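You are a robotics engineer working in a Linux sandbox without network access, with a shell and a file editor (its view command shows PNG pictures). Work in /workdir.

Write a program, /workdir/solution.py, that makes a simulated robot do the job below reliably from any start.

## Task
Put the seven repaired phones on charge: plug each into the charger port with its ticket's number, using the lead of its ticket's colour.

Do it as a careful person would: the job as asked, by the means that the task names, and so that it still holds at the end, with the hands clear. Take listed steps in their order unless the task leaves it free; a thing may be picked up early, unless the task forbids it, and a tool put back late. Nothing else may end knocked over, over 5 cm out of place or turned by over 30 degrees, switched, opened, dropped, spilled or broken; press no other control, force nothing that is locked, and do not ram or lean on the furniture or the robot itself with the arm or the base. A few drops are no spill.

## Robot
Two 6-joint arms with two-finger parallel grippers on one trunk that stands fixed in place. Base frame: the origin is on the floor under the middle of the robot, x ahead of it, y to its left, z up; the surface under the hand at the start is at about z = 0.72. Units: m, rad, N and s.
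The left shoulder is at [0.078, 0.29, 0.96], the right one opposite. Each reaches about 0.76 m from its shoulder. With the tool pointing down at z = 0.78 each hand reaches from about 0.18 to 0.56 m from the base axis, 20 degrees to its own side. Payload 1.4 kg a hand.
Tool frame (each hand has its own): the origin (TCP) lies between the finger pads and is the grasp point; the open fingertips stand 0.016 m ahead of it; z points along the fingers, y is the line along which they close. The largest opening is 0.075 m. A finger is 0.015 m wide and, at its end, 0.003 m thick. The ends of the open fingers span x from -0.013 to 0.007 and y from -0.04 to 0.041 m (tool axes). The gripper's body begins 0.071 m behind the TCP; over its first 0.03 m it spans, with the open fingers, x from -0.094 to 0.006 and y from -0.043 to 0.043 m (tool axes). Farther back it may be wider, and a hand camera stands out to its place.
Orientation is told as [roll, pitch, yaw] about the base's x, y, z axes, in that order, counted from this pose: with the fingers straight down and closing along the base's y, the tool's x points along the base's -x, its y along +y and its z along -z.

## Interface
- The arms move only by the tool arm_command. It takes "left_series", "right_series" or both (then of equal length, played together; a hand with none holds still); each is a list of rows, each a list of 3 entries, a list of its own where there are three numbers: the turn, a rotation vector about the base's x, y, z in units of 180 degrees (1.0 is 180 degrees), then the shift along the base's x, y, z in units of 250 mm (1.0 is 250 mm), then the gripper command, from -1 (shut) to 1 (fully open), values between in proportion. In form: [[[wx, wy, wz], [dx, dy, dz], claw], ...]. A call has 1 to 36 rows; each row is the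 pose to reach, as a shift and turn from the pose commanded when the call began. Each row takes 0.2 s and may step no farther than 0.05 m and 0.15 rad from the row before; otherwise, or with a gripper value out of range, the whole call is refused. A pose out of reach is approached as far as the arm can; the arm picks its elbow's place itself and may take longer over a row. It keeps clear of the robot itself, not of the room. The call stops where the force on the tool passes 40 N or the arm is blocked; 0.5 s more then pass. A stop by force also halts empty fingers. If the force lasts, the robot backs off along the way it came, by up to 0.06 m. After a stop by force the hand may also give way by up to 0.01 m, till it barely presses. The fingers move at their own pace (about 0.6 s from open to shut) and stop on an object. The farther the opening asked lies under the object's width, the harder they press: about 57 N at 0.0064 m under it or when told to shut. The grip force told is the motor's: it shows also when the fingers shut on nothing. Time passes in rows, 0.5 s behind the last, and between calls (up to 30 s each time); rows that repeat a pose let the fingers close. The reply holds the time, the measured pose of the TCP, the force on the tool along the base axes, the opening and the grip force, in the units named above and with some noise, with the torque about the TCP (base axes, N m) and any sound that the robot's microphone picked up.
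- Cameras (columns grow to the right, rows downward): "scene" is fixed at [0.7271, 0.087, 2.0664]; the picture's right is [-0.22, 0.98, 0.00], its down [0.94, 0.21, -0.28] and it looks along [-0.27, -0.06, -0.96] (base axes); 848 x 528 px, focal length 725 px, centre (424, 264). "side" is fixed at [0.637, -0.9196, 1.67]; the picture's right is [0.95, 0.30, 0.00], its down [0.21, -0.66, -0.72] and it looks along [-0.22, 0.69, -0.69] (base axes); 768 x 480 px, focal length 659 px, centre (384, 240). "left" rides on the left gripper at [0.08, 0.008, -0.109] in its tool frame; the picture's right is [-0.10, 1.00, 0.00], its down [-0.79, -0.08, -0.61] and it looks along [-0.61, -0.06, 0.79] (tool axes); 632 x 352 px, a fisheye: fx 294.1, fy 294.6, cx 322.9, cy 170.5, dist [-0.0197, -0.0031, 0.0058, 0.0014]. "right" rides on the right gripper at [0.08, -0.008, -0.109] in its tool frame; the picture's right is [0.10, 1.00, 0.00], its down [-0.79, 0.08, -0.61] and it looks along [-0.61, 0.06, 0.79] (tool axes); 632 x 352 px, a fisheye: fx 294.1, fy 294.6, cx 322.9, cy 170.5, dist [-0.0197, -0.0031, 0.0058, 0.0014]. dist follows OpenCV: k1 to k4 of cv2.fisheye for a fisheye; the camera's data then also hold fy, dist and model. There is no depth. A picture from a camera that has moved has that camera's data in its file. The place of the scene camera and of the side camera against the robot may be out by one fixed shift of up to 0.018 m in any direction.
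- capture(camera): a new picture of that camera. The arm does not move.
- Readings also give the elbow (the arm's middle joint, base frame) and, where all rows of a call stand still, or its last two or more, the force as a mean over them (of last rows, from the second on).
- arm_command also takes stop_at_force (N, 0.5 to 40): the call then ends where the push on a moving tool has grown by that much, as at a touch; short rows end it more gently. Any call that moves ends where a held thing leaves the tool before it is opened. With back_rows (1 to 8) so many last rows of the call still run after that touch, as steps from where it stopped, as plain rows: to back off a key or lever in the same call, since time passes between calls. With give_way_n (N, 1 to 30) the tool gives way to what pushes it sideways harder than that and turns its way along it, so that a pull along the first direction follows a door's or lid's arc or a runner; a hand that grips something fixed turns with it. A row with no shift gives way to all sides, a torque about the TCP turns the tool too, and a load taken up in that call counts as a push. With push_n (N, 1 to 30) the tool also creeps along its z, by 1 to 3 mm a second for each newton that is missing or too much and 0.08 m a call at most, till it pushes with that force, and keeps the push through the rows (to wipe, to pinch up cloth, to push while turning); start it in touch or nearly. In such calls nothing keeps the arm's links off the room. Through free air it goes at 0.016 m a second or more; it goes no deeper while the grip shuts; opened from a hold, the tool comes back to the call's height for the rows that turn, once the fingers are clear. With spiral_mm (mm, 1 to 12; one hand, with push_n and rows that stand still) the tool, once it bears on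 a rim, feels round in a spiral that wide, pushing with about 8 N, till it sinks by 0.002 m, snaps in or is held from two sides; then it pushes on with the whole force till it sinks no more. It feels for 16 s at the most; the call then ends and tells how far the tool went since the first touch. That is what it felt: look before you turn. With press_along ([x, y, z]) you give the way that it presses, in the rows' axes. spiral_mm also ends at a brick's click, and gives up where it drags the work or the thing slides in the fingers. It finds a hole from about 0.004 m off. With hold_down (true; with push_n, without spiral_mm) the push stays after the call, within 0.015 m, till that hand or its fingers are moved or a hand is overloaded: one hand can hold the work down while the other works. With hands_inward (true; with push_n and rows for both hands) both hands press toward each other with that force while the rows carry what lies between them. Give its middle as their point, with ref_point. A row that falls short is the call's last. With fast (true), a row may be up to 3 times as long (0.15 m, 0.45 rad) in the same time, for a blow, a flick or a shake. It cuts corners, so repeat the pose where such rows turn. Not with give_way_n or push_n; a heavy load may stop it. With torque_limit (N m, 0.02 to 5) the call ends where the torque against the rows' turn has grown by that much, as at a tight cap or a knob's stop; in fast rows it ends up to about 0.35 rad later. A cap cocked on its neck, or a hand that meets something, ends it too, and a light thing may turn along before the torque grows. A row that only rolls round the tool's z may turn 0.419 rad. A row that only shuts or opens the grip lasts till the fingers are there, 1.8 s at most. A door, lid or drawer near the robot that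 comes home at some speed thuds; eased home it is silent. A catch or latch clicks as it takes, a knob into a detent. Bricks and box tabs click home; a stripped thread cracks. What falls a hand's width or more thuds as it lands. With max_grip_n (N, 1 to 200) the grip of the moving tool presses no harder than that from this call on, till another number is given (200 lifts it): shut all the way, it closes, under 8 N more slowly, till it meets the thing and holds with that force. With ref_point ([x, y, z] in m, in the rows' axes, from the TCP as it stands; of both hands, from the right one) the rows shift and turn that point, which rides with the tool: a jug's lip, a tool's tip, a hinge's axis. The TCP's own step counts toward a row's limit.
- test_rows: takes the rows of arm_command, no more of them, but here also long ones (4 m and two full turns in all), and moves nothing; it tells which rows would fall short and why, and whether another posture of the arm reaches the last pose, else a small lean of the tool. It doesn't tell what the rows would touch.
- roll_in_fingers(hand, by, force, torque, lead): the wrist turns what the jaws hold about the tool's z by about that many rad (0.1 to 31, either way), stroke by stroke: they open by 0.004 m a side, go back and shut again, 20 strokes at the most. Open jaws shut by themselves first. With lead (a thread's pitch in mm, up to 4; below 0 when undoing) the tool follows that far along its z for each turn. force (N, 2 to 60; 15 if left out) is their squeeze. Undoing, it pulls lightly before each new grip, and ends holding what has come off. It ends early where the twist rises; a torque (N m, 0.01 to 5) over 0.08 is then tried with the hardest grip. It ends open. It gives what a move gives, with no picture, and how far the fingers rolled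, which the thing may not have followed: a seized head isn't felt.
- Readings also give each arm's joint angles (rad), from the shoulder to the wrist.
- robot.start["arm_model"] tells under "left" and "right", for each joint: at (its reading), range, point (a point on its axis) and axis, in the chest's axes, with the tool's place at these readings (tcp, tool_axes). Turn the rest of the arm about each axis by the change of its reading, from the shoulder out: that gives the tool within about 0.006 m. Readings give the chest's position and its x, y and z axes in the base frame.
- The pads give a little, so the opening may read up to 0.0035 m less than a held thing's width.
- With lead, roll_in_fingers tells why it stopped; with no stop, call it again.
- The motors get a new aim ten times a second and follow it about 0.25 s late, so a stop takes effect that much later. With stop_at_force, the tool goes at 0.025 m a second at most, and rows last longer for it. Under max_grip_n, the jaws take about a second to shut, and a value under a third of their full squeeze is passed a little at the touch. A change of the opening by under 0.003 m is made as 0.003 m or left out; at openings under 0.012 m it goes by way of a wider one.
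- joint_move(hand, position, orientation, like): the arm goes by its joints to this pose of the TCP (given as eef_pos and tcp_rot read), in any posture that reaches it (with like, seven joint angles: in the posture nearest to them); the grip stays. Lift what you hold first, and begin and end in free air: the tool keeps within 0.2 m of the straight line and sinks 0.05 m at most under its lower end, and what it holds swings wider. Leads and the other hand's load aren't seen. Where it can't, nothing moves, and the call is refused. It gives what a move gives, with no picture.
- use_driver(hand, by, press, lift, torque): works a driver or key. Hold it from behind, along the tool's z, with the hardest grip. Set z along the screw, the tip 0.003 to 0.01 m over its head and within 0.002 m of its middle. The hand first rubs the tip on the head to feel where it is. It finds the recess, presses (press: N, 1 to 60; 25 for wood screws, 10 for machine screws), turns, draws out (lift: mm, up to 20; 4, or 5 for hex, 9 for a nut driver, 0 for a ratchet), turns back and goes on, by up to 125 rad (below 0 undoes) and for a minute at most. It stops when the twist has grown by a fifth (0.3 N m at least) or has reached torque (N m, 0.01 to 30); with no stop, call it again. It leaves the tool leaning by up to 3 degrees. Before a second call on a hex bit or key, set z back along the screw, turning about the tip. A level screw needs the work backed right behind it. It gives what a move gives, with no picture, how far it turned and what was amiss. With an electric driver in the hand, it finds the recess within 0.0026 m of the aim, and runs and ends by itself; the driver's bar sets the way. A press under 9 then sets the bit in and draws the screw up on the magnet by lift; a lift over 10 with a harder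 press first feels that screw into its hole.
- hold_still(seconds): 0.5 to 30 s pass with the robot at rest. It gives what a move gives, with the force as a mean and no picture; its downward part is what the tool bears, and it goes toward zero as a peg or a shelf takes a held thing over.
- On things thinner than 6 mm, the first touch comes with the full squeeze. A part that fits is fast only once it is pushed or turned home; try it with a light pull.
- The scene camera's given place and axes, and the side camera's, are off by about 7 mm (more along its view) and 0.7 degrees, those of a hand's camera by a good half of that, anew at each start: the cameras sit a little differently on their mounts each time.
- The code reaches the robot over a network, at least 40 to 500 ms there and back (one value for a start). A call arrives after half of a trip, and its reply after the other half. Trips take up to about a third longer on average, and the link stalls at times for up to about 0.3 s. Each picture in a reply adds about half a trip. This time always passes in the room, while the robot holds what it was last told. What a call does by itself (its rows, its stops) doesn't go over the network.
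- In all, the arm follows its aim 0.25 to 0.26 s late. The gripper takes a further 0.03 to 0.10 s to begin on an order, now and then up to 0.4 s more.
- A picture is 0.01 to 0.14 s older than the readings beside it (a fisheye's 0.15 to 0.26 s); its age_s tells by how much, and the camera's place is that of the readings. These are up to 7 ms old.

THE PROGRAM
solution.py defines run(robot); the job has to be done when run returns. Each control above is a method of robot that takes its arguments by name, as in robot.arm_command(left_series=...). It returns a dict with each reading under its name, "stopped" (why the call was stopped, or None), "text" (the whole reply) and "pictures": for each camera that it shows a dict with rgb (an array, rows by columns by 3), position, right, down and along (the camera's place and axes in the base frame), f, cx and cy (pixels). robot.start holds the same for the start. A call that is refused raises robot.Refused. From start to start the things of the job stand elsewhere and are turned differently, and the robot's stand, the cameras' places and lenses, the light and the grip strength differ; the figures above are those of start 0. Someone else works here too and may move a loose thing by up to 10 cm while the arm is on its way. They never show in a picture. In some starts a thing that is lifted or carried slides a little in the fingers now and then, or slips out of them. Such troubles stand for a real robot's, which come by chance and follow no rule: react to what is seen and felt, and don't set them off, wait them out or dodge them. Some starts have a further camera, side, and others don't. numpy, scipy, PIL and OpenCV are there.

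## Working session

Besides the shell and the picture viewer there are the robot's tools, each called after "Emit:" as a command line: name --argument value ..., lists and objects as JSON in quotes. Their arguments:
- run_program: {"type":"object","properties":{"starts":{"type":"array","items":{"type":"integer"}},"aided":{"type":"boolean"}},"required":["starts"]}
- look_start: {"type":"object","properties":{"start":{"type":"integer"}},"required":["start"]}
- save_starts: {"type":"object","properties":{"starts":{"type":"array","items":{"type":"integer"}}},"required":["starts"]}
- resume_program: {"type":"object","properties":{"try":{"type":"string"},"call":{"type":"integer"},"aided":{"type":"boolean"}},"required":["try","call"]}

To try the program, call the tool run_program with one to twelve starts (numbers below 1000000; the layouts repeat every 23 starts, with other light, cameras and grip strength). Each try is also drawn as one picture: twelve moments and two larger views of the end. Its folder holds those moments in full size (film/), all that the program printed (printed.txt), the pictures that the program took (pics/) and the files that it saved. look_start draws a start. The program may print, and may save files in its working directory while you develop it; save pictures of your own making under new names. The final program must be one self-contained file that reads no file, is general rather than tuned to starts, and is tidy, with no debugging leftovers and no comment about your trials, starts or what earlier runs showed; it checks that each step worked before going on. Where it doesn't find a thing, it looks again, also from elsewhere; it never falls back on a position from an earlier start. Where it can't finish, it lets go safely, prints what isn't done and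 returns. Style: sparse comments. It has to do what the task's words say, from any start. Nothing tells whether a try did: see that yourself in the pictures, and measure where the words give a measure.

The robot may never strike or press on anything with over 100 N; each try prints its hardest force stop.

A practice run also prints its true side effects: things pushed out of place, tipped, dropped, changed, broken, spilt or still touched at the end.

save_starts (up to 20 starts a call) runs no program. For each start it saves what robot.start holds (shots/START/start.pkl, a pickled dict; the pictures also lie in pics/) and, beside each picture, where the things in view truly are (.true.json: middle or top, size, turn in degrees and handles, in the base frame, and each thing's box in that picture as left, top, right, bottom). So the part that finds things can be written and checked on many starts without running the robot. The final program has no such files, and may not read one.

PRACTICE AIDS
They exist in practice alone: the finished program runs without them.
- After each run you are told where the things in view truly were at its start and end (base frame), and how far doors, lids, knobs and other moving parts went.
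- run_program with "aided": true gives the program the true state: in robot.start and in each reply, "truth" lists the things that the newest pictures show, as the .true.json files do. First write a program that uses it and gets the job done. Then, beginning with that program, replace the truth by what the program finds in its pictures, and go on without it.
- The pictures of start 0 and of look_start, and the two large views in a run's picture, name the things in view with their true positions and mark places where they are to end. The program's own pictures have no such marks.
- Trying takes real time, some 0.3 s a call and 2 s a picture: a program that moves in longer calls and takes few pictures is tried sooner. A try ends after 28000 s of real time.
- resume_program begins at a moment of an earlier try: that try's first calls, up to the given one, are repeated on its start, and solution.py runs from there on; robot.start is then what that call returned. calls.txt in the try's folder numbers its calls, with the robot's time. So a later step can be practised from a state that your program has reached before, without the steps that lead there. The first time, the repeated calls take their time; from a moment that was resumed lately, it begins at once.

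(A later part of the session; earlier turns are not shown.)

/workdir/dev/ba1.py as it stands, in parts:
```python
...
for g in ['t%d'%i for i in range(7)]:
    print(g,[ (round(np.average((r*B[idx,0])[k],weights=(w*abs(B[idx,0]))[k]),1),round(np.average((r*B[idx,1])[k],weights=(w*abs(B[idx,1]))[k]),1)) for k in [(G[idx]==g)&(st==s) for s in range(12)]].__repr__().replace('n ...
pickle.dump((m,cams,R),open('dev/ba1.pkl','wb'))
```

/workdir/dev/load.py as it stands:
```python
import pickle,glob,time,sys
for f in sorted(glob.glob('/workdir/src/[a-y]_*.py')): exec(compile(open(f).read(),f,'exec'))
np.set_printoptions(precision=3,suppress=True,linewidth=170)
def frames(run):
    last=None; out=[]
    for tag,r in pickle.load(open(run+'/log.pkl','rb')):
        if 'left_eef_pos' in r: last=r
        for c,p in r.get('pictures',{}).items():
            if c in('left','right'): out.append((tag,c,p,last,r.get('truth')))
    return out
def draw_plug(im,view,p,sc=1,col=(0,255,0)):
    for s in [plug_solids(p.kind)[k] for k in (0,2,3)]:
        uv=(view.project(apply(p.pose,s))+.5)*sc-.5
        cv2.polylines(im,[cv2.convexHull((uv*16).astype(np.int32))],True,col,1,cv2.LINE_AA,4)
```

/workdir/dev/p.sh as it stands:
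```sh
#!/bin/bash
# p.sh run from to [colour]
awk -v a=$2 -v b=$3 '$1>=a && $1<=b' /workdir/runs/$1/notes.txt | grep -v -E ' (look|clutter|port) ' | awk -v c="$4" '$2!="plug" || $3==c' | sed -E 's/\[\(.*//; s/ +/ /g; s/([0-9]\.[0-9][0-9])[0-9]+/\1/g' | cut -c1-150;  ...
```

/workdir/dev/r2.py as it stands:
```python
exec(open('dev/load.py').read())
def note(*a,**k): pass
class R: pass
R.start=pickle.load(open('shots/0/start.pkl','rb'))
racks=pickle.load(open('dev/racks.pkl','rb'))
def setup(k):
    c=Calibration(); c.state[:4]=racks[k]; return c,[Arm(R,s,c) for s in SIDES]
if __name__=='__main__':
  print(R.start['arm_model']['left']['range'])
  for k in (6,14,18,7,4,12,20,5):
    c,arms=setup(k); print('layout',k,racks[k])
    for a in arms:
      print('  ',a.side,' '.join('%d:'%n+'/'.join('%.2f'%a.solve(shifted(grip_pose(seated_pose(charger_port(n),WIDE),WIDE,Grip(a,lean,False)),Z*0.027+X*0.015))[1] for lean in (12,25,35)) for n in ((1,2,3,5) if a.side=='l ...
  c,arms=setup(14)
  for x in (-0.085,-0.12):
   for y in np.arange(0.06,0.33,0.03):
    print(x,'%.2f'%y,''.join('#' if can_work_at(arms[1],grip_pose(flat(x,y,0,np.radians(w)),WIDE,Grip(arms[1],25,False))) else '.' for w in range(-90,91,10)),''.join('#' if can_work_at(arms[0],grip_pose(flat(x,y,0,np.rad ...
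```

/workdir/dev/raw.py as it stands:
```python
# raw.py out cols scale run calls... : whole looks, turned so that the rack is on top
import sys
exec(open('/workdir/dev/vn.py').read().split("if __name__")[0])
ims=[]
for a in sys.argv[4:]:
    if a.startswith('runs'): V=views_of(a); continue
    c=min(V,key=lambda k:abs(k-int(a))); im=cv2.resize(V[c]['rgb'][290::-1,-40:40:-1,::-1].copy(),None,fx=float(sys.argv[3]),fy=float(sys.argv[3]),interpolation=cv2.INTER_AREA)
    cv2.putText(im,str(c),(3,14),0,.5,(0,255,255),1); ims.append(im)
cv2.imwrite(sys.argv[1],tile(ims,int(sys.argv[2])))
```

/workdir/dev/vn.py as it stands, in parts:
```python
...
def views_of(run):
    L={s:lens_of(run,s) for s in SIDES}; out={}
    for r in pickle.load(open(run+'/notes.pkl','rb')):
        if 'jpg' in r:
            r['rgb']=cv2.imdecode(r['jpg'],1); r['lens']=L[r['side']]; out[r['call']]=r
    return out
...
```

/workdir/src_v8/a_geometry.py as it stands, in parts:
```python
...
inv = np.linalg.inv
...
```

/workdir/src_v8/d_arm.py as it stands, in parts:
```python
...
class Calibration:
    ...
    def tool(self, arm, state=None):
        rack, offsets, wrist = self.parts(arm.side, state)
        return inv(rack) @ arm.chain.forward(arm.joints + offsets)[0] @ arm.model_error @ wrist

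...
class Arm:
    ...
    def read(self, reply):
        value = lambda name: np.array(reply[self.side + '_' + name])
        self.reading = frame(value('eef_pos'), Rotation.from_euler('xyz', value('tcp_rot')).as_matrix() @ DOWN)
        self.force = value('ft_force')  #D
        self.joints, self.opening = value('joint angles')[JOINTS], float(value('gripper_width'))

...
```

```bash
cd /workdir && cat > /tmp/a.py <<'E'
exec(open('/workdir/dev/vn.py').read().split("if __name__")[0])
import glob
V=views_of('runs/029_start78')
for c in sorted(V):
    r=V[c]; cam=r['rack']@r['pose']; tool=cam@inv(r['mount'])
    if c in (72,75,77,539,542,543,348,350,353) : print(c,r['side'],'cam',cam[:3,3],'tool',tool[:3,3],'z',tool[:3,2],'x',tool[:3,0])
# nearest cameras to body over all runs
L=[]
for run in glob.glob('runs/029_*'):
    for r in pickle.load(open(run+'/notes.pkl','rb')):
        if 'jpg' in r:
            cam=r['rack']@r['pose']; L.append((cam[0,3],cam[1,3],cam[2,3],run[-7:],r['call'],r['side']))
for l in sorted(l for l in L if l[2]<0.93)[:30]: print('%.3f %.3f %.3f'%l[:3],*l[3:])
E
python3 /tmp/a.py; dev/p.sh 029_start78 69 74 red; dev/p.sh 029_start78 345 353 purple;  dev/p.sh 029_start78 537 545 purple; grep rack runs/029_start78/notes.txt
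```

```text
72 left cam [0.203 0.383 0.862] tool [0.316 0.348 0.793] z [ 0.405 -0.093 -0.91 ] x [-0.886  0.208 -0.415]
75 left cam [0.217 0.427 0.853] tool [0.33  0.39  0.785] z [ 0.416 -0.106 -0.903] x [-0.876  0.219 -0.43 ]
77 left cam [0.216 0.428 0.821] tool [0.329 0.391 0.754] z [ 0.418 -0.105 -0.902] x [-0.876  0.218 -0.431]
539 right cam [0.207 0.129 0.856] tool [0.324 0.152 0.79 ] z [ 0.421  0.047 -0.906] x [-0.901 -0.097 -0.423]
0.188 0.349 0.896 start72 184 left
0.193 0.399 0.917 start70 95 left
0.196 -0.397 0.899 start78 646 right
0.203 0.383 0.862 start78 72 left
0.203 -0.033 0.851 start69 28 right
0.204 -0.152 0.856 start70 364 right
0.204 0.217 0.851 start87 405 left
0.205 0.479 0.859 start70 451 left
0.205 -0.477 0.852 start78 41 right
0.205 0.318 0.859 start78 714 left
0.205 -0.292 0.848 start69 290 right
0.206 0.441 0.861 start74 92 left
0.206 0.137 0.860 start74 113 left
0.206 -0.065 0.856 start70 312 left
0.206 -0.160 0.822 start78 503 right
0.206 -0.161 0.853 start78 501 right
0.206 -0.160 0.801 start78 506 right
0.206 0.157 0.854 start78 560 right
0.206 0.157 0.859 start70 136 left
0.206 -0.316 0.854 start72 549 right
0.206 -0.412 0.858 start70 257 right
0.207 -0.131 0.854 start72 399 left
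0.207 -0.151 0.857 start78 522 right
0.207 0.129 0.856 start78 539 right
0.207 0.247 0.854 start87 175 left
0.208 -0.397 0.855 start78 662 right
0.208 -0.110 0.856 start72 252 left
0.208 -0.249 0.858 start70 416 right
0.209 -0.117 0.880 start72 28 right
0.209 -0.428 0.852 start78 39 right
69 plug red narrow [-134.8 371.4]mm -10.19 0.01 0.99 2
69 plug red wide [-127.4 418.6]mm -10.65 0.01 0.99 2
69 #### turn red 0.34 0 
69 hand [-1.1 47.8 0.6]mm
69 == pick red narrow left 25 False True
72 plug red narrow [-133.9 371.8]mm -10.84 0.01 1 2
72 plug red wide [-126.6 418.8]mm -10.31 0.02 1 2
73 STOP left None ["left hand out of reach, approached as far as the arm can: row 1 (row 1: the arm would meet the robot's body; short by 0.01 m and 0
73 !! TROUBLE red - the left arm was stopped on its way
73 #### turn red 0.34 1 
73 hand [-1.7 47.6 0.6]mm
73 == pick red wide left 25 False True

346 plug purple wide [-106.9 9.3]mm 16.52 0.01 0.99 4
346 put [-85. -42.]mm 0
351 STOP right None ["right hand out of reach, approached as far as the arm can: row 13 (row 13: the arm would meet the robot's body; short by 0.00 m 
352 == dragged orange orange

537 #### turn purple None 0 {}
537 == pick purple wide right 25 False True
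539 plug purple wide [-101.7 188.1]mm 7.01 0.01 1 1
540 STOP right None ["right hand out of reach, approached as far as the arm can: row 1 (row 1: the arm would meet the robot's body; short by 0.01 m an
540 !! TROUBLE purple - the right arm was stopped on its way
540 #### turn purple None 1 {}
540 == pick purple wide right 25 False True
541 STOP right None ["right hand out of reach, approached as far as the arm can: row 1 (row 1: the arm would meet the robot's body; short by 0.00 m an
541 !! TROUBLE purple - the right arm was stopped on its way
541 #### turn purple None 2 {}
544 plug purple wide [-101.4 188.1]mm 7.05 0.01 0.99 1
544 == cable purple wide left 12 False [-127.2 184.1]mm 0.00 3

2 rack 202 0.9266
4 rack 174 0.8286
26 tickets [('green', 1), ('red', 3), ('white', 2), ('purple', 5), ('yellow', 4), ('blue', 7), ('orange', 6)] rack [443.2 -33.6]mm
```

```bash
cd /workdir && ls runs/029_start78/pics | head -8; cat > /tmp/a.py <<'E'
import glob,json,numpy as np
L=[]
for f in glob.glob('runs/02[6-9]_*/pics/*.json'):
    if 'true' in f: continue
    j=json.load(open(f))
    if 'left' in f or 'right' in f: L.append((*j['position'],f[5:]))
for l in sorted(l for l in L if l[2]<0.90)[:40]: print('%.3f %.3f %.3f'%l[:3],*l[3:])
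for l in L:
    if '029_start78' in l[3] and any(s in l[3] for s in ('072','539')): print(l)
E
python3 /tmp/a.py
```

```text
000_left.json
000_left.png
000_right.json
000_right.png
000_scene.json
000_scene.png
000_side.json
000_side.png
0.182 0.182 0.862 029_start78/pics/619_right.json
0.184 0.154 0.862 029_start78/pics/597_right.json
0.185 0.388 0.862 029_start78/pics/093_left.json
0.189 0.325 0.863 029_start78/pics/777_left.json
0.193 0.360 0.861 029_start78/pics/742_left.json
0.194 0.432 0.804 029_start78/pics/102_left.json
0.195 0.070 0.857 029_start78/pics/507_right.json
0.195 0.432 0.821 029_start78/pics/099_left.json
0.196 0.431 0.852 029_start78/pics/097_left.json
0.198 -0.371 0.859 029_start87/pics/403_right.json
0.198 0.219 0.852 029_start87/pics/458_left.json
0.199 0.346 0.890 029_start72/pics/221_left.json
0.200 -0.290 0.854 029_start69/pics/334_right.json
0.200 0.274 0.861 029_start78/pics/672_left.json
0.201 0.250 0.854 029_start87/pics/212_left.json
0.201 0.325 0.860 029_start78/pics/120_left.json
0.202 -0.361 0.860 029_start87/pics/089_right.json
0.202 0.436 0.858 029_start74/pics/119_left.json
0.202 -0.010 0.875 029_start78/pics/178_right.json
0.203 -0.030 0.854 029_start69/pics/035_right.json
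0.203 0.046 0.857 029_start78/pics/036_right.json
0.203 0.270 0.859 029_start78/pics/688_left.json
0.203 -0.538 0.855 029_start87/pics/036_right.json
0.203 -0.206 0.856 029_start74/pics/427_right.json
0.204 0.318 0.859 029_start78/pics/759_left.json
0.204 -0.311 0.861 029_start87/pics/368_right.json
0.204 0.289 0.858 028_start58/pics/441_left.json
0.205 -0.411 0.856 029_start70/pics/300_right.json
0.205 -0.058 0.867 029_start78/pics/176_right.json
0.205 0.075 0.857 028_start58/pics/334_right.json
0.205 0.147 0.825 028_start58/pics/389_right.json
0.206 -0.152 0.856 029_start70/pics/414_right.json
0.206 -0.602 0.857 029_start87/pics/344_right.json
0.206 -0.129 0.858 029_start78/pics/580_right.json
0.207 0.008 0.880 029_start87/pics/191_left.json
0.207 -0.112 0.823 029_start78/pics/582_right.json
0.207 -0.139 0.801 029_start78/pics/563_right.json
0.207 0.160 0.850 028_start58/pics/176_right.json
0.208 -0.197 0.859 029_start87/pics/322_right.json
0.208 -0.138 0.822 029_start78/pics/560_right.json
```

```bash
cd /workdir && grep -l "^419 STOP" runs/029_*/notes.txt; grep -l "^99 STOP" runs/029_*/notes.txt; for r in 029_start70 029_start73 029_start72 029_start74; do grep -B6 -A4 -E "^(419|99) STOP" runs/$r/notes.txt | cut -c1-170; done; cat runs/029_*/notes.txt | grep ' down ' | sed -E 's/[][(),]/ /g; s/np.float64//g' | awk '{print $8, $10, $12, $13}' > /tmp/down.txt; python3 -c "
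import numpy as np
d=np.loadtxt('/tmp/down.txt'); print(d.shape); 
for k,n in enumerate(['z','F','F0','sag']): print(n,np.percentile(d[:,k],[0,3,10,50,90,97,100]))
print(np.corrcoef(d.T))
"; grep -h ' held ' runs/029_*/notes.txt | awk '{print $3}' | python3 -c "
import sys,numpy as np
print(np.percentile(np.loadtxt(sys.stdin),[0,3,10,50,90,97,100]))"
```

```text
runs/029_start70/notes.txt
runs/029_start72/notes.txt
413 == pick orange wide right 25 False True
416 look right 112 0.8819 [ 3.94 -0.86 -2.    0.99  0.09  0.27]
416 plug orange wide [-100.3 -298.7]mm -16.74 0.008178 1 1
418 look right 95 0.95 [ 4.21 -0.49 -2.7   1.28 -0.21  0.99]
418 close 0.01324 0.06385 0.9951 0 crossed 0
418 clutter [-4.2 -2.4]
419 STOP right stopped in row 6 (right hand): the force on the tool passed its limit at 40 N (the readings are from after the stop); the commanded pose is now the me []
419 down [ 2.27 -3.48 -4.05 -0.39 -1.64 -0.17] F 0.2 sag (np.float64(1.1), np.float64(-2.4))
420 width 15.1
421 look right 84 0.9032 [ 3.31  0.22 -1.35  1.76  0.91  1.06]
421 held -0.09787 1.17 [ 1.9 -0.6  0. ]mm 0.01005 0.8635 0.6348
96 look right 212 0.8724 [ 0.03 -2.8  -2.58  0.17  0.33 -0.24]
96 plug white narrow [ -86.6 -263.7]mm 7.879 0.02738 1 2
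96 plug white wide [ -91.7 -222.9]mm 7.585 0.04897 1 2
98 look right 176 0.8502 [ 0.56 -3.24 -1.99  0.34  0.23 -0.42]
98 close 0.02605 0.05821 1 0 crossed 0
98 clutter [-4.2 -2.4]
99 STOP right stopped in row 6 (right hand): the force on the tool passed its limit at 40 N (the readings are from after the stop); the commanded pose is now the me []
99 down [ 0.23  4.84 -4.16 -1.28  0.32 -0.7 ] F 0 sag (np.float64(0.4), np.float64(0.3))
100 width 10.9
101 look right 155 0.8073 [ 0.24 -1.78 -0.73  0.54  0.08  0.03]
101 held -0.3186 0.9256 [0.8 0.1 0. ]mm 0.03021 0.8046 -0.5536
(281, 4)
z [-2.39  -1.544 -1.14  -0.14   0.92   2.382 22.76 ]
F [-0.4   0.1   0.8   3.    6.2   8.96 20.6 ]
F0 [-1.7 -0.3  0.   0.7  1.5  1.8  4.9]
sag [-6.8 -4.2 -3.  -1.1  0.7  1.5  4.2]
[[ 1.          0.51247109  0.32662868 -0.07033161]
 [ 0.51247109  1.          0.32832614  0.12799885]
 [ 0.32662868  0.32832614  1.         -0.22295476]
 [-0.07033161  0.12799885 -0.22295476  1.        ]]
[-1.723   -1.2434  -0.8911  -0.03181  0.92618  1.6966   6.365  ]
```

```bash
cd /workdir && cat > /tmp/a.py <<'E'
import glob,re
rows=[]
for run in sorted(glob.glob('runs/02[89]_*')):
    L=[l.strip() for l in open(run+'/notes.txt')]; pick=''
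    for i,l in enumerate(L):
        if '== pick' in l: pick=' '.join(l.split()[3:6])
        if ' hold ' in l:
            w=re.sub(r'\[[^\]]*\](mm)?','V',l).split()
            mis,seen,pitch,tm=float(w[4]),float(w[5]),float(w[8]),float(w[9])
            tries=0; res='?'
            for m in L[i+1:]:
                if ' try ' in m: tries+=1
                if ' push ' in m: tries+=.1
                if 'STOP' in m: tries+=100
                if 'snap' in m: res='ok'; break
                if ' hold ' in m or 'TROUBLE' in m: res='FAIL'; break
            rows.append((pitch,seen,mis,tm,tries,res,pick,run[5:],w[0]))
print(len(rows))
for r in sorted(rows):
    if abs(r[0])>3.2 or r[5]!='ok' or r[4]>3: print('%5.1f seen %.2f mis %.3f tm %.3f  %.1f'%r[:5],*r[5:])
E
python3 /tmp/a.py; dev/p.sh 029_start83 612 640 green
```

```text
279
-44.5 seen 0.68 mis 0.212 tm 0.146  0.0 FAIL green narrow left 029_start69 728
-29.4 seen 0.38 mis 0.283 tm 0.198  0.0 FAIL green narrow left 029_start69 789
-13.3 seen 0.72 mis 0.051 tm 0.051  1.0 ok white wide right 029_start73 336
-10.6 seen 0.49 mis 0.120 tm 0.118  1.0 ok white wide right 029_start87 378
 -9.7 seen 0.74 mis 0.028 tm 0.028  1.0 ok white wide right 029_start75 518
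 -7.8 seen 0.68 mis 0.091 tm 0.090  1.1 ok white wide right 029_start76 477
 -6.6 seen 0.59 mis 0.155 tm 0.155  1.0 ok white wide right 028_start53 452
 -4.2 seen 0.73 mis 0.053 tm 0.053  1.0 ok white wide left 029_start70 406
 -3.7 seen 0.78 mis 0.005 tm 0.004  1.0 ok orange narrow right 029_start78 441
 -3.3 seen 0.79 mis 0.002 tm 0.002  1.0 ok yellow narrow right 028_start52 125
  0.1 seen 0.84 mis 0.011 tm 0.005  4.0 ok blue wide right 029_start83 351
  0.1 seen 0.79 mis 0.011 tm 0.006  4.0 ok red narrow left 028_start53 666
  0.2 seen 0.79 mis 0.012 tm 0.006  6.0 FAIL red narrow left 028_start53 656
  0.2 seen 0.61 mis 0.086 tm 0.078  4.1 ok blue wide right 028_start60 390
  0.5 seen 0.71 mis 0.017 tm 0.011  6.5 ok purple narrow right 029_start76 313
  1.8 seen 0.66 mis 0.029 tm 0.019  5.0 ok purple narrow right 029_start83 295
  2.0 seen 0.76 mis 0.018 tm 0.008  4.0 ok blue narrow right 028_start56 319
  3.2 seen 0.81 mis 0.045 tm 0.006  1.0 ok purple wide right 029_start78 568
  3.2 seen 0.67 mis 0.018 tm 0.005  1.0 ok purple narrow left 029_start74 218
  3.2 seen 0.80 mis 0.034 tm 0.005  1.0 ok purple wide right 029_start75 484
  3.3 seen 0.68 mis 0.036 tm 0.010  1.0 ok green narrow left 029_start74 125
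  3.4 seen 0.80 mis 0.059 tm 0.010  1.1 ok red wide right 029_start76 636
  3.4 seen 0.71 mis 0.076 tm 0.033  1.0 ok green wide left 029_start73 389
  3.4 seen 0.73 mis 0.066 tm 0.020  1.0 ok green wide left 028_start57 398
  3.4 seen 0.77 mis 0.050 tm 0.014  1.0 ok purple wide right 029_start82 397
  3.5 seen 0.55 mis 0.189 tm 0.113  1.1 ok purple wide right 029_start69 442
  3.6 seen 0.69 mis 0.083 tm 0.032  1.0 ok green wide left 029_start74 471
  3.6 seen 0.77 mis 0.064 tm 0.019  1.0 ok red wide left 029_start70 442
  3.8 seen 0.53 mis 0.079 tm 0.062  1.0 ok purple narrow right 028_start53 263
  3.9 seen 0.79 mis 0.064 tm 0.011  1.1 ok green wide left 029_start82 487
  3.9 seen 0.53 mis 0.180 tm 0.117  1.0 ok purple wide right 028_start60 373
  3.9 seen 0.67 mis 0.104 tm 0.054  1.0 ok green wide left 028_start58 397
  4.1 seen 0.73 mis 0.099 tm 0.026  1.0 ok red wide right 029_start87 431
  4.1 seen 0.69 mis 0.041 tm 0.019  1.0 ok green narrow left 028_start57 130
  4.2 seen 0.70 mis 0.086 tm 0.030  1.0 ok purple wide left 028_start66 375
  4.2 seen 0.65 mis 0.056 tm 0.029  1.0 ok green narrow left 029_start70 148
  4.3 seen 0.65 mis 0.078 tm 0.056  1.0 ok white narrow right 029_start87 222
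  4.3 seen 0.69 mis 0.094 tm 0.043  1.0 ok green wide left 029_start70 459
  4.7 seen 0.79 mis 0.061 tm 0.004  1.0 ok purple wide left 029_start74 364
  4.7 seen 0.79 mis 0.079 tm 0.015  1.0 ok red wide left 028_start58 380
  4.8 seen 0.75 mis 0.083 tm 0.019  1.0 ok purple wide left 029_start70 354
  5.0 seen 0.47 mis 0.181 tm 0.146  2.3 ok red wide right 028_start60 543
  5.1 seen 0.47 mis 0.225 tm 0.141  1.3 ok green wide right 028_start60 585
  5.1 seen 0.68 mis 0.074 tm 0.030  2.2 ok green wide right 029_start83 634
  5.2 seen 0.78 mis 0.076 tm 0.008  1.0 ok purple wide left 029_start77 289
  5.3 seen 0.57 mis 0.073 tm 0.048  1.0 ok green narrow left 028_start66 212
  5.3 seen 0.81 mis 0.154 tm 0.137  1.0 ok white wide left 029_start78 636
  5.4 seen 0.66 mis 0.052 tm 0.025  1.0 ok green narrow left 028_start58 171
  5.5 seen 0.68 mis 0.101 tm 0.040  4.5 ok green wide right 029_start75 686
  5.7 seen 0.52 mis 0.195 tm 0.112  1.0 ok green wide left 029_start87 449
  6.1 seen 0.75 mis 0.083 tm 0.046  1.0 ok white narrow left 028_start53 238
  6.2 seen 0.77 mis 0.047 tm 0.018  1.0 ok white narrow left 028_start48 381
  7.0 seen 0.68 mis 0.048 tm 0.044  1.0 ok white wide left 028_start66 411
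  7.3 seen 0.76 mis 0.113 tm 0.014  1.0 ok red wide right 029_start75 639
  8.0 seen 0.60 mis 0.306 tm 0.119  102.3 FAIL red wide right 028_start60 533
  8.1 seen 0.74 mis 0.121 tm 0.019  1.0 ok red wide right 029_start83 587
  9.3 seen 0.69 mis 0.169 tm 0.039  102.4 FAIL green wide right 029_start75 675
  9.5 seen 0.65 mis 0.114 tm 0.026  102.4 FAIL green wide right 029_start83 623
 10.7 seen 0.82 mis 0.153 tm 0.085  1.0 ok white narrow left 029_start72 264
612 #### turn green None 0 {}
612 == pick green wide right 25 False True
615 plug green wide [-68.8 165.4]mm -54.66 0.11 1 1
617 close 0.16 0.22 0.95 2.37 crossed 0.00
618 down [-0.1 2.24 -4.96 -0.58 1.81 0.27] F 1.3 sag (np.float64(-0.4), np.float64(4.2))
619 width 15.2
620 held -0.14 1.40 [ 0. -0. 0.]mm 0.19 0.79 1.41
623 hold 0.01 [ 0.8 -0. 1.3]mm 0.11 0.65 [-0.4 0. -0.7]mm pitch 9.53 0.02
624 near [-3.7 -0.3 1.3]mm
625 touch [6.7 1. 4.8]mm
626 try [4. 0. 1.5]mm [8.3 0.2 4.7]mm [ 0. -0.1 -2.3]mm
627 push 15 [8.7 0.4 4.7]mm
628 try [4. 0. 0.8]mm [8.4 0.3 4.5]mm [ 0. -0.3 -3.8]mm
629 push 15 [8.8 0.7 4.8]mm
630 push 18 [8.8 0.7 4.7]mm
631 push 21 [10. 0.4 4.5]mm
632 STOP right stopped in row 10 (right hand): the force on the tool passed its limit at 40 N (the readings are from after the stop); the commanded po
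632 astray [ 9.1 -0. 4. ]mm
634 hold 0.01 [-0.8 0.1 -1.6]mm 0.07 0.68 [-0.6 0. -1.2]mm pitch 5.14 0.03
635 near [-7.5 -0.2 4.3]mm
636 touch [4.6 0.6 4.7]mm
637 try [4. 0. 1.5]mm [6.5 1. 1.9]mm [ 0. -0.1 -3.6]mm
638 push 15 [6.3 1.1 0.6]mm
639 try [4. 0. 0.8]mm [ 9.6 -1.8 0.7]mm [ 0. -0.7 -3.1]mm
640 push 15 [10.7 -2.3 0.3]mm
```

```bash
cd /workdir && cat > /tmp/a.py <<'E'
import glob,re
for run in sorted(glob.glob('runs/02[6789]_*')):
    L=[l.strip() for l in open(run+'/notes.txt')]; pick=''; seq=None
    for l in L+['0 hold ']:
        if '== pick' in l: pick=' '.join(l.split()[3:6])
        if ' hold ' in l or '####' in l:
            if seq and any(d>3 and abs(z)>3 for t,d,z in seq[1:] if t!='+') or seq and sum(t.startswith('push') for t,_,_ in seq[1:])>1: print(run[5:],seq[0],' '.join('%s(%.1f,%.1f)'%s if s[0] not in '+!' else s[0] for s in seq[1:]))
            seq=[l.split()[0]+' '+pick] if ' hold ' in l else None
        elif seq:
            w=l.split()
            if w[1] in('touch','try','push'):
                v=re.findall(r'\[([^\]]*)\]',l); v=list(map(float,v[w[1]=='try'].split())); seq.append((w[1]+(w[2] if w[1]=='push' else ''),v[0],v[2]))
            elif 'snap' in l: seq.append(('+',0,0))
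            elif 'STOP' in l: seq.append(('!',0,0))
E
python3 /tmp/a.py
```

```text
Traceback (most recent call last):
  File "/tmp/a.py", line 3, in <module>
    L=[l.strip() for l in open(run+'/notes.txt')]; pick=''; seq=None
                          ~~~~^^^^^^^^^^^^^^^^^^
FileNotFoundError: [Errno 2] No such file or directory: 'runs/026_start1/notes.txt'
```

```bash
cd /workdir && sed -i "s/02\[6789\]/02[5789]/" /tmp/a.py && python3 /tmp/a.py
```

```text
025_start34 326 white wide left touch(5.7,1.3) try(8.9,1.2) push15(10.0,1.1) push18(12.6,0.9) + push21(14.6,1.1)
025_start34 352 orange wide right touch(3.4,1.6) try(5.1,1.6) push15(4.7,1.2) try(5.1,1.5) push15(5.0,1.1) try(5.2,1.4) push15(4.6,1.4) try(4.8,1.4) push15(5.1,1.0) try(4.5,1.3) push15(4.9,1.1) try(5.0,0.9) push15(4.6,0.8)
025_start34 368 orange wide right touch(3.1,1.9) try(4.3,0.7) push15(4.1,0.3) try(3.9,0.7) push15(3.9,0.4) try(3.5,0.9) push15(3.9,0.7) try(4.2,1.1) push15(4.0,1.0) try(3.4,0.6) push15(2.9,-2.7) try(3.3,0.0) push15(3.0,-0.5)
025_start34 407 orange wide right touch(4.0,3.1) try(7.6,0.2) + push15(12.1,0.2)
025_start35 274 purple narrow left touch(9.2,5.8) try(9.4,4.6) push15(9.5,4.5) try(9.4,4.4) push15(9.6,4.4) try(9.4,4.5) push15(9.4,4.4) try(9.3,4.1) push15(9.6,4.1) try(9.4,4.3) push15(9.5,4.2) try(9.5,4.2) push15(9.7,4.1)
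025_start35 493 white wide right touch(4.4,1.2) try(8.1,1.4) push15(8.8,1.2) push18(9.3,0.9) push21(11.7,0.8) + push24(13.7,0.8)
025_start35 566 green wide left touch(1.8,1.5) try(1.8,-2.3) try(1.7,-1.2) try(1.7,-1.0) try(1.5,-1.2) try(1.6,1.7) try(3.6,-3.2) push15(3.8,-3.2) push18(3.9,-3.6) push21(4.1,-3.5) push24(4.4,-3.6)
025_start35 580 green wide left touch(3.9,2.9) try(3.8,0.0) push15(3.5,-2.3) try(4.0,-1.5) push15(5.5,-3.9) try(3.6,0.9) push15(3.8,0.5) try(3.8,1.4) push15(3.6,0.8) try(3.6,2.7) push15(3.5,2.6) try(3.8,0.3) push15(3.7,-0.1)
025_start35 615 green wide left touch(2.0,0.4) try(5.1,-2.1) push15(5.9,-2.5) push18(6.4,-2.4)
025_start36 236 orange narrow right touch(4.8,4.0) try(6.8,0.1) + push15(11.3,-0.5)
025_start37 92 red narrow left touch(3.2,0.8) try(3.6,-3.5) push15(3.3,-6.6) try(3.4,-1.3) push15(3.4,-1.9) try(3.4,-1.2) push15(3.4,-3.5) try(3.1,0.4) push15(3.3,0.1) try(3.1,0.8) + push15(9.7,1.2)
025_start37 320 purple wide right touch(2.6,0.8) try(5.8,1.0) push15(6.9,1.0) + push18(10.5,0.7)
028_start57 342 white wide left touch(3.5,2.4) try(6.8,2.6) push15(7.9,2.6) push18(8.3,2.6) push21(8.9,2.5) + push24(12.6,2.6)
028_start60 390 blue wide right touch(2.5,1.1) try(2.5,-0.1) try(2.6,-0.4) try(2.6,-0.4) try(6.0,1.9) push15(7.3,1.6) + push18(11.3,1.8)
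028_start60 533 red wide right touch(5.3,2.7) try(7.0,2.7) push15(6.9,2.4) try(6.8,2.6) push15(7.7,2.3) push18(7.9,2.4) !
028_start60 543 red wide right touch(4.2,6.5) try(5.7,3.0) push15(5.5,1.9) try(7.2,0.8) push15(9.8,0.0) push18(11.8,0.4) + push21(14.6,0.6)
028_start60 585 green wide right touch(5.1,2.9) try(8.2,2.8) push15(8.9,2.6) push18(9.5,2.6) push21(11.0,2.2) + ! push24(11.9,2.0)
029_start69 442 purple wide right touch(4.6,1.9) try(7.7,1.5) push15(8.4,1.3) + push18(12.5,1.3)
029_start72 591 white wide left touch(5.7,1.4) try(9.4,1.5) push15(9.5,0.9) push18(10.1,1.1) + push21(14.3,0.9)
029_start75 675 green wide right touch(6.2,3.7) try(8.2,3.8) push15(8.1,3.7) try(8.2,3.5) push15(8.4,3.7) push18(9.3,3.2) push21(9.6,3.6) !
029_start75 686 green wide right touch(4.3,6.3) try(6.0,1.8) push15(6.1,0.9) try(6.1,3.4) push15(6.1,3.3) try(6.1,2.4) push15(5.8,0.6) try(7.4,0.0) push15(10.3,0.2) push18(10.9,-0.2) + push21(15.0,0.1)
029_start76 313 purple narrow right touch(3.5,-0.1) try(3.9,-2.4) push15(3.4,-4.0) try(3.6,-0.6) push15(3.4,-2.8) try(4.0,-1.8) push15(3.5,-3.1) try(4.1,0.7) push15(3.3,1.3) try(3.1,1.3) push15(3.7,-0.6) try(4.2,1.9) + push15(8.3,1.0)
029_start76 340 yellow wide right touch(4.0,0.1) try(4.0,0.9) push15(4.3,-0.3) try(8.0,0.2) + push15(13.0,-0.0)
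029_start76 477 white wide right touch(5.1,1.1) try(8.8,1.6) push15(10.1,1.5) + push18(13.9,1.3)
029_start76 511 orange wide right touch(4.1,0.8) try(7.3,1.0) push15(7.8,0.9) + push18(12.0,0.8)
029_start76 636 red wide right touch(4.8,1.3) try(8.1,1.2) push15(9.7,0.8) + push18(13.6,0.9)
029_start77 307 blue wide right touch(3.3,1.9) try(6.7,3.4) + push15(11.5,3.4)
029_start78 601 blue wide right touch(4.1,2.1) try(4.6,0.1) push15(8.0,0.2) + push18(12.2,0.3)
029_start82 432 white wide left touch(4.2,2.4) try(8.0,2.7) push15(8.5,2.5) push18(9.1,2.2) + push21(13.2,2.7)
029_start82 487 green wide left touch(2.7,-0.1) try(6.4,0.2) push15(7.4,-0.2) + push18(11.7,0.3)
029_start83 316 yellow wide right touch(2.3,2.1) try(5.3,2.1) push15(6.5,2.0) + push18(10.5,2.1)
029_start83 623 green wide right touch(6.7,4.8) try(8.3,4.7) push15(8.7,4.7) try(8.4,4.5) push15(8.8,4.8) push18(8.8,4.7) push21(10.0,4.5) !
029_start83 634 green wide right touch(4.6,4.7) try(6.5,1.9) push15(6.3,0.6) try(9.6,0.7) push15(10.7,0.3) + push18(15.2,0.2)
```

```bash
cd /workdir && python3 dev/sm.py 380-900 runs/029_start75 runs/029_start76 runs/029_start72; python3 dev/raw.py v/a.png 3 0.9 runs/029_start83 407 409 416 418 511 518 569 571 579; python3 dev/r2.py
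```

```text
# runs/029_start75>-8,24 | 391 Y@-14 nr[62c].+ | 412 W@26 nl[20].+ | 434 P@18 nr[18].+ | 457 Y wr.+ | 474 P wr.+ | 491 B wr.+ | 508 W wr.+ | 525 O wr.+ | 542 R wl>-13,19 | 560 R wr wl>-13,19 | 580 R wr wl>-13,19 | 600 R wr wl>-6,16 | 620 R wrX!ALONE | 629 R wr.+ | 646 G wl>-6,17 | 664 G wr..(STOP684  the force on the tool passed )(astray)....+ END 714
# runs/029_start76+ | 383 W wr wl>-9,15 | 403 W wr wrX!ALONE | 418 W wrX!ALONE | 426 W 429:CABLE-Ww>-8,25 | 443 W wr wl>-12,15 | 464 W wr wr.+ | 485 O wr>-8,-28 | 501 O wr.+ | 519 R wl>-13,10 | 537 R wr wl>-13,10 | 557 R wr wl>-8,15 | 577 R wrX!ALONE | 586 R wr wl>-13,11 | 605 R wr wl>-8,3 | 625 R wr.+ | 644 G wl.+ END 676
# runs/029_start72[-27][-23].+ | 396 P@18 nl[41c][-63c][29].+ | 426 Y wr.+ | 444 P wrL12>-10,16 | 461 P wrL12>-11,16 | 477 P wrL12>-9,16 | 493 P wr.+ | 510 B wr wrX>-8,-24 | 529 B wr>-7,-25 | 547 B wr.+ | 564 W wlL12>-8,28 | 581 W wl.+ | 600 O wr.+ | 618 R wlL12X>-8,32 | 636 R wl.+ | 653 G wlL12>-8,36 | 669 G wl.+ END 698
[[-2.58309, 3.01942], [-1.53589, 2.05949], [0.0, 0.0], [0.03491, 3.05433], [-1.53589, 1.53589], [0.03491, 3.10669], [-2.05949, 2.05949]]
layout 6 [ 0.535 -0.161 -0.    -0.006]
   left 1:-1.00/-1.00/0.39 2:-1.00/-1.00/-1.00 3:-1.00/-1.00/-1.00 5:-1.00/-1.00/-1.00
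   right 1:0.44/0.96/1.20 7:0.84/1.27/1.15
layout 14 [ 0.555 -0.16   0.003  0.013]
   left 1:-1.00/-1.00/0.06 2:-1.00/-1.00/-1.00 3:-1.00/-1.00/-1.00 5:-1.00/-1.00/-1.00
   right 1:0.07/0.83/1.12 7:0.74/1.18/1.26
layout 18 [ 0.457 -0.161  0.004  0.011]
   left 1:-1.00/0.65/0.91 2:-1.00/0.37/0.72 3:-1.00/-1.00/0.45 5:-1.00/-1.00/-1.00
   right 1:0.88/1.24/1.11 7:1.06/0.99/0.78
layout 7 [ 0.541 -0.112  0.     0.027]
   left 1:-1.00/0.29/0.73 2:-1.00/-1.00/0.52 3:-1.00/-1.00/0.18 5:-1.00/-1.00/-1.00
   right 1:-1.00/0.73/1.04 7:0.77/1.21/1.24
layout 4 [ 0.494 -0.108  0.001  0.035]
   left 1:0.15/0.77/1.03 2:-1.00/0.57/0.87 3:-1.00/0.26/0.68 5:-1.00/-1.00/-1.00
   right 1:0.60/1.04/1.20 7:0.93/1.24/1.01
layout 12 [ 0.445 -0.113  0.002  0.02 ]
   left 1:0.65/1.01/1.10 2:0.42/0.86/1.08 3:-1.00/0.66/0.91 5:-1.00/-1.00/0.43
   right 1:0.82/1.17/1.16 7:1.07/0.99/0.79
layout 20 [ 0.54   0.031  0.002 -0.01 ]
   left 1:0.57/1.05/1.25 2:0.43/0.96/1.21 3:0.22/0.86/1.15 5:-1.00/0.57/0.92
   right 1:-1.00/-1.00/-1.00 7:0.17/0.84/1.12
layout 5 [0.487 0.043 0.002 0.024]
   left 1:0.89/1.27/1.10 2:0.84/1.22/1.17 3:0.78/1.16/1.21 5:0.57/1.00/1.16
   right 1:-1.00/-1.00/0.31 7:0.70/1.11/1.21
-0.085 0.06 .################## ##########.........
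-0.085 0.09 ..################# ############.......
-0.085 0.12 ..################# ##############.....
-0.085 0.15 ..################# ################...
-0.085 0.18 ....############### #################..
-0.085 0.21 .....############## #################..
-0.085 0.24 .......############ #################..
-0.085 0.27 .........########## ##################.
-0.085 0.30 ............####... ##################.
-0.085 0.33 ................... ##################.
-0.12 0.06 .################## ############.......
-0.12 0.09 ..################# ##############.....
-0.12 0.12 ..################# ###############....
-0.12 0.15 ..################# ################...
-0.12 0.18 ...################ #################..
-0.12 0.21 ....############### #################..
-0.12 0.24 .....############## #################..
-0.12 0.27 .......############ #################..
-0.12 0.30 ..........######### ##################.
-0.12 0.33 ................... ##################.
```

View /workdir/v/a.png

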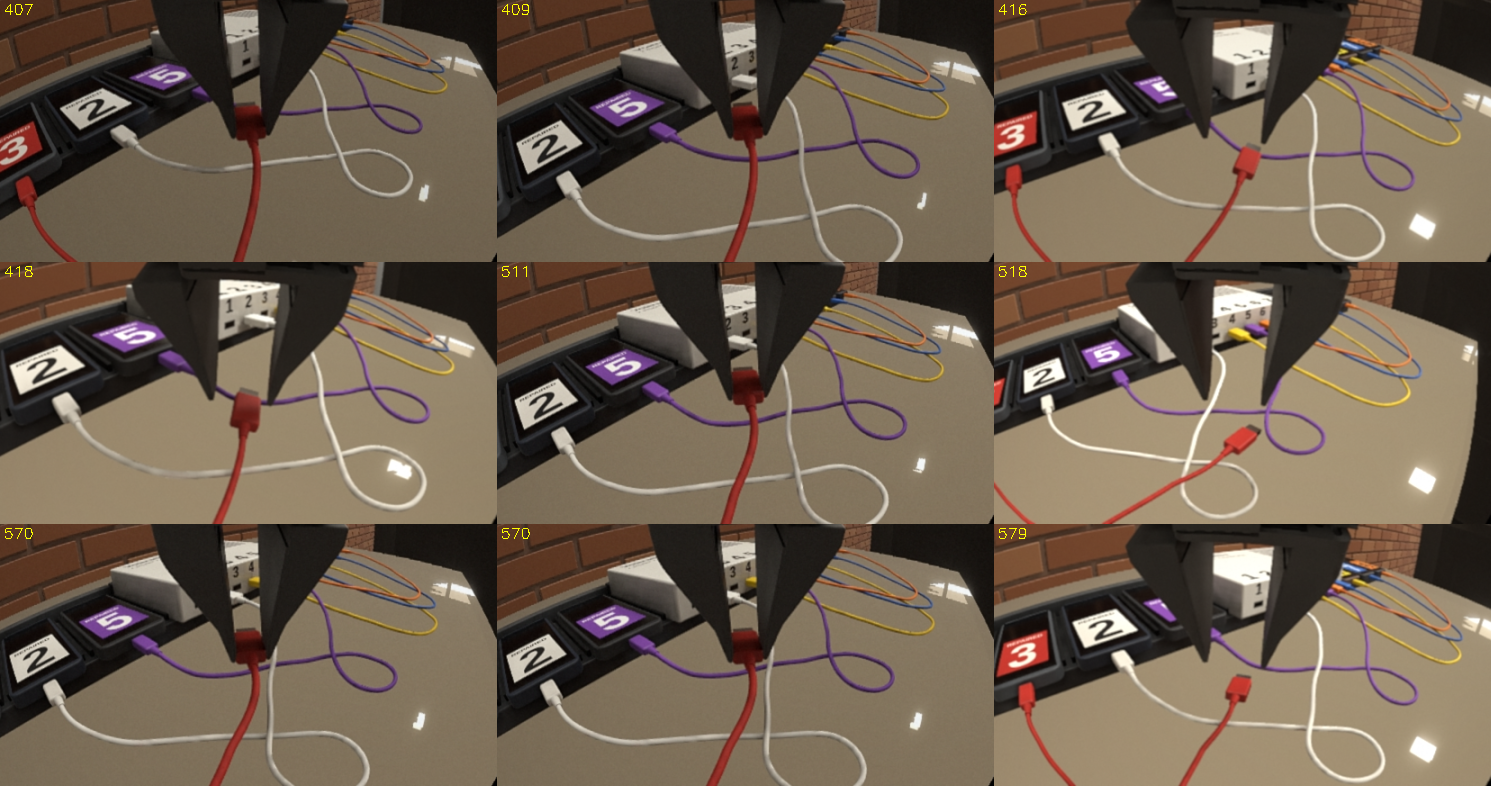

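```bash
cd /workdir && cat > /tmp/a.py <<'E'
import glob,re
PH=dict(green=402,red=320,white=239,purple=157,yellow=-157,blue=-239,orange=-320)
rows=[]
for run in sorted(glob.glob('runs/02[45789]_*')):
    try: L=[l.strip() for l in open(run+'/notes.txt')]
    except: continue
    col=None; pend={}
    for l in L:
        w=re.sub(r'[][]|mm',' ',l).split()
        if w[1]=='####': col=w[3]; anch=w[4]=='None'
        if w[1]=='==' and w[2] in('pick','cable'): kind=w[4]; how=w[2]
        if w[1]=='put' and col and anch and kind=='wide' and how=='pick': pend[col]=list(map(float,w[2:5]))+[int(w[0])]
        if w[1]=='plug' and w[2] in pend and w[3]=='wide' and int(w[0])>pend[w[2]][3]:
            p=pend.pop(w[2]); s=1 if PH[w[2]]>0 else -1
            rows.append((p[1]-PH[w[2]],p[0],p[2],float(w[6]),float(w[4])-p[0],float(w[5])-p[1],w[2],run[5:],p[3]))
for r in sorted(rows):
    if abs(r[0])>55: print('off %4.0f x %4.0f put %4.0f -> %4.0f  moved %3.0f %3.0f'%r[:6],*r[6:])
import numpy as np
a=np.array([r[:6] for r in rows if abs(r[0])<=55]); print(len(a),np.percentile(a[:,3]-a[:,2],[3,10,50,90,97]))
E
python3 /tmp/a.py
```

```text
off -290 x  -85 put  -46 ->  -66  moved   3   6 red 029_start76 621
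off -252 x  -85 put  -23 ->  -65  moved  -2  -1 green 028_start60 568
off -232 x  -65 put  -46 ->  -55  moved  -4  -5 green 029_start83 608
off -232 x  -65 put  -46 ->  -52  moved  -5  -3 green 029_start75 660
off -220 x -135 put  -46 ->  -80  moved  -0   3 red 029_start83 511
off -220 x -135 put  -46 ->  -77  moved   2  -0 red 029_start76 533
off -220 x -135 put  -46 ->  -74  moved   3   4 red 029_start76 553
off -220 x -135 put  -23 ->  -52  moved  31 126 red 028_start53 710
off -212 x -135 put  -23 ->  -55  moved   3  -1 green 028_start52 745
off -210 x -135 put  -46 ->  -82  moved  -2   1 red 029_start83 552
off -210 x -135 put  -46 ->  -73  moved   4   2 red 029_start76 601
off -180 x  -85 put  -23 ->  -67  moved  -8   2 red 028_start53 547
off -170 x  -85 put  -46 ->  -59  moved   5  -5 red 029_start76 573
off -170 x  -85 put  -23 ->  -41  moved   2  -0 red 028_start53 747
off -170 x  -85 put  -23 ->  -13  moved -18 122 red 028_start60 484
off -170 x  -75 put  -23 ->  -97  moved  -8  14 red 028_start53 689
off -170 x  -75 put  -23 ->  -51  moved  -0   2 red 028_start60 468
off -170 x  -55 put  -23 ->  -55  moved  12 -15 red 028_start53 506
off -160 x  -65 put  -46 ->  -57  moved  -2 -11 red 029_start83 409
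off -160 x  -65 put  -45 ->  -59  moved  -5 -12 red 029_start75 616
off -150 x  -65 put  -46 ->  -54  moved  -3  -1 red 029_start83 572
off -150 x  -65 put  -23 ->  -23  moved  -1  -2 red 028_start60 518
off -150 x  -55 put  -23 ->  -39  moved  -1  -4 red 028_start60 451
off -140 x  -55 put  -23 ->    1  moved  38 129 red 028_start52 684
off -130 x -135 put  -45 ->  -73  moved   3  -1 red 029_start75 596
off -130 x -135 put  -45 ->  -72  moved   5  -4 red 029_start75 576
off -130 x -135 put  -45 ->  -72  moved   4  -1 red 029_start75 556
off -130 x -135 put  -23 ->  -76  moved   4   5 red 028_start52 583
off -130 x  -85 put  -28 ->  -40  moved   2  -0 red 029_start87 416
off -113 x -125 put  -46 ->  -77  moved   2  -2 red 029_start83 532
off  -98 x -105 put  -23 ->  -50  moved  10   2 red 028_start53 526
off  -90 x -105 put    0 ->  -46  moved   9   1 red 025_start37 420
off  -89 x -125 put  -30 ->  -61  moved   6  -4 white 029_start76 460
off  -89 x  -95 put  -30 ->  -47  moved   5  -6 white 029_start76 399
off  -89 x  -95 put  -20 ->  -44  moved   2  -1 white 028_start53 437
off  -80 x  -95 put    0 ->  -39  moved   6  -3 red 025_start37 580
off  -80 x  -95 put    0 ->  -39  moved  12 -12 red 025_start37 480
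off  -80 x  -95 put    0 ->  -38  moved   7  -2 red 025_start37 540
off  -80 x  -95 put    0 ->  -37  moved  16 -12 red 025_start37 500
off  -80 x  -95 put    0 ->  -37  moved  14 -13 red 025_start37 460
off  -80 x  -95 put    0 ->  -35  moved  13 -12 red 025_start37 440
off  -80 x  -85 put    0 ->  -44  moved  18  -7 red 025_start37 399
off  -80 x  -85 put    0 ->  -35  moved   8  -2 red 025_start37 520
off  -80 x  -85 put    0 ->  -35  moved   8  -2 red 025_start37 560
off  -80 x  -85 put    0 ->  -34  moved   8   0 red 025_start37 600
off  -77 x  -85 put  -26 ->  -33  moved   4  -2 purple 029_start82 382
off   84 x  -85 put    0 ->    8  moved  -4  -6 yellow 025_start30 457
off   84 x  -85 put    0 ->   11  moved  -2  -7 yellow 025_start30 525
off   84 x  -85 put    0 ->   11  moved  -3  -8 yellow 025_start30 508
off   84 x  -85 put    0 ->   12  moved  -3  -9 yellow 025_start30 474
off   84 x  -85 put    0 ->   12  moved  -4 -10 yellow 025_start30 609
off   84 x  -85 put    0 ->   13  moved  -3  -8 yellow 025_start30 491
off   84 x  -85 put    0 ->   13  moved  -5 -10 yellow 025_start30 542
off   84 x  -85 put    0 ->   14  moved  -3  -9 yellow 025_start30 559
off   84 x  -85 put    0 ->   14  moved  -2 -10 yellow 025_start30 576
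off   94 x  -85 put    0 ->   15  moved  -2  -7 yellow 025_start30 593
off   94 x  -85 put    0 ->   19  moved  -3  -5 yellow 025_start30 441
49 [-26.26    -8.6752   0.1288  13.254   30.5376]
```

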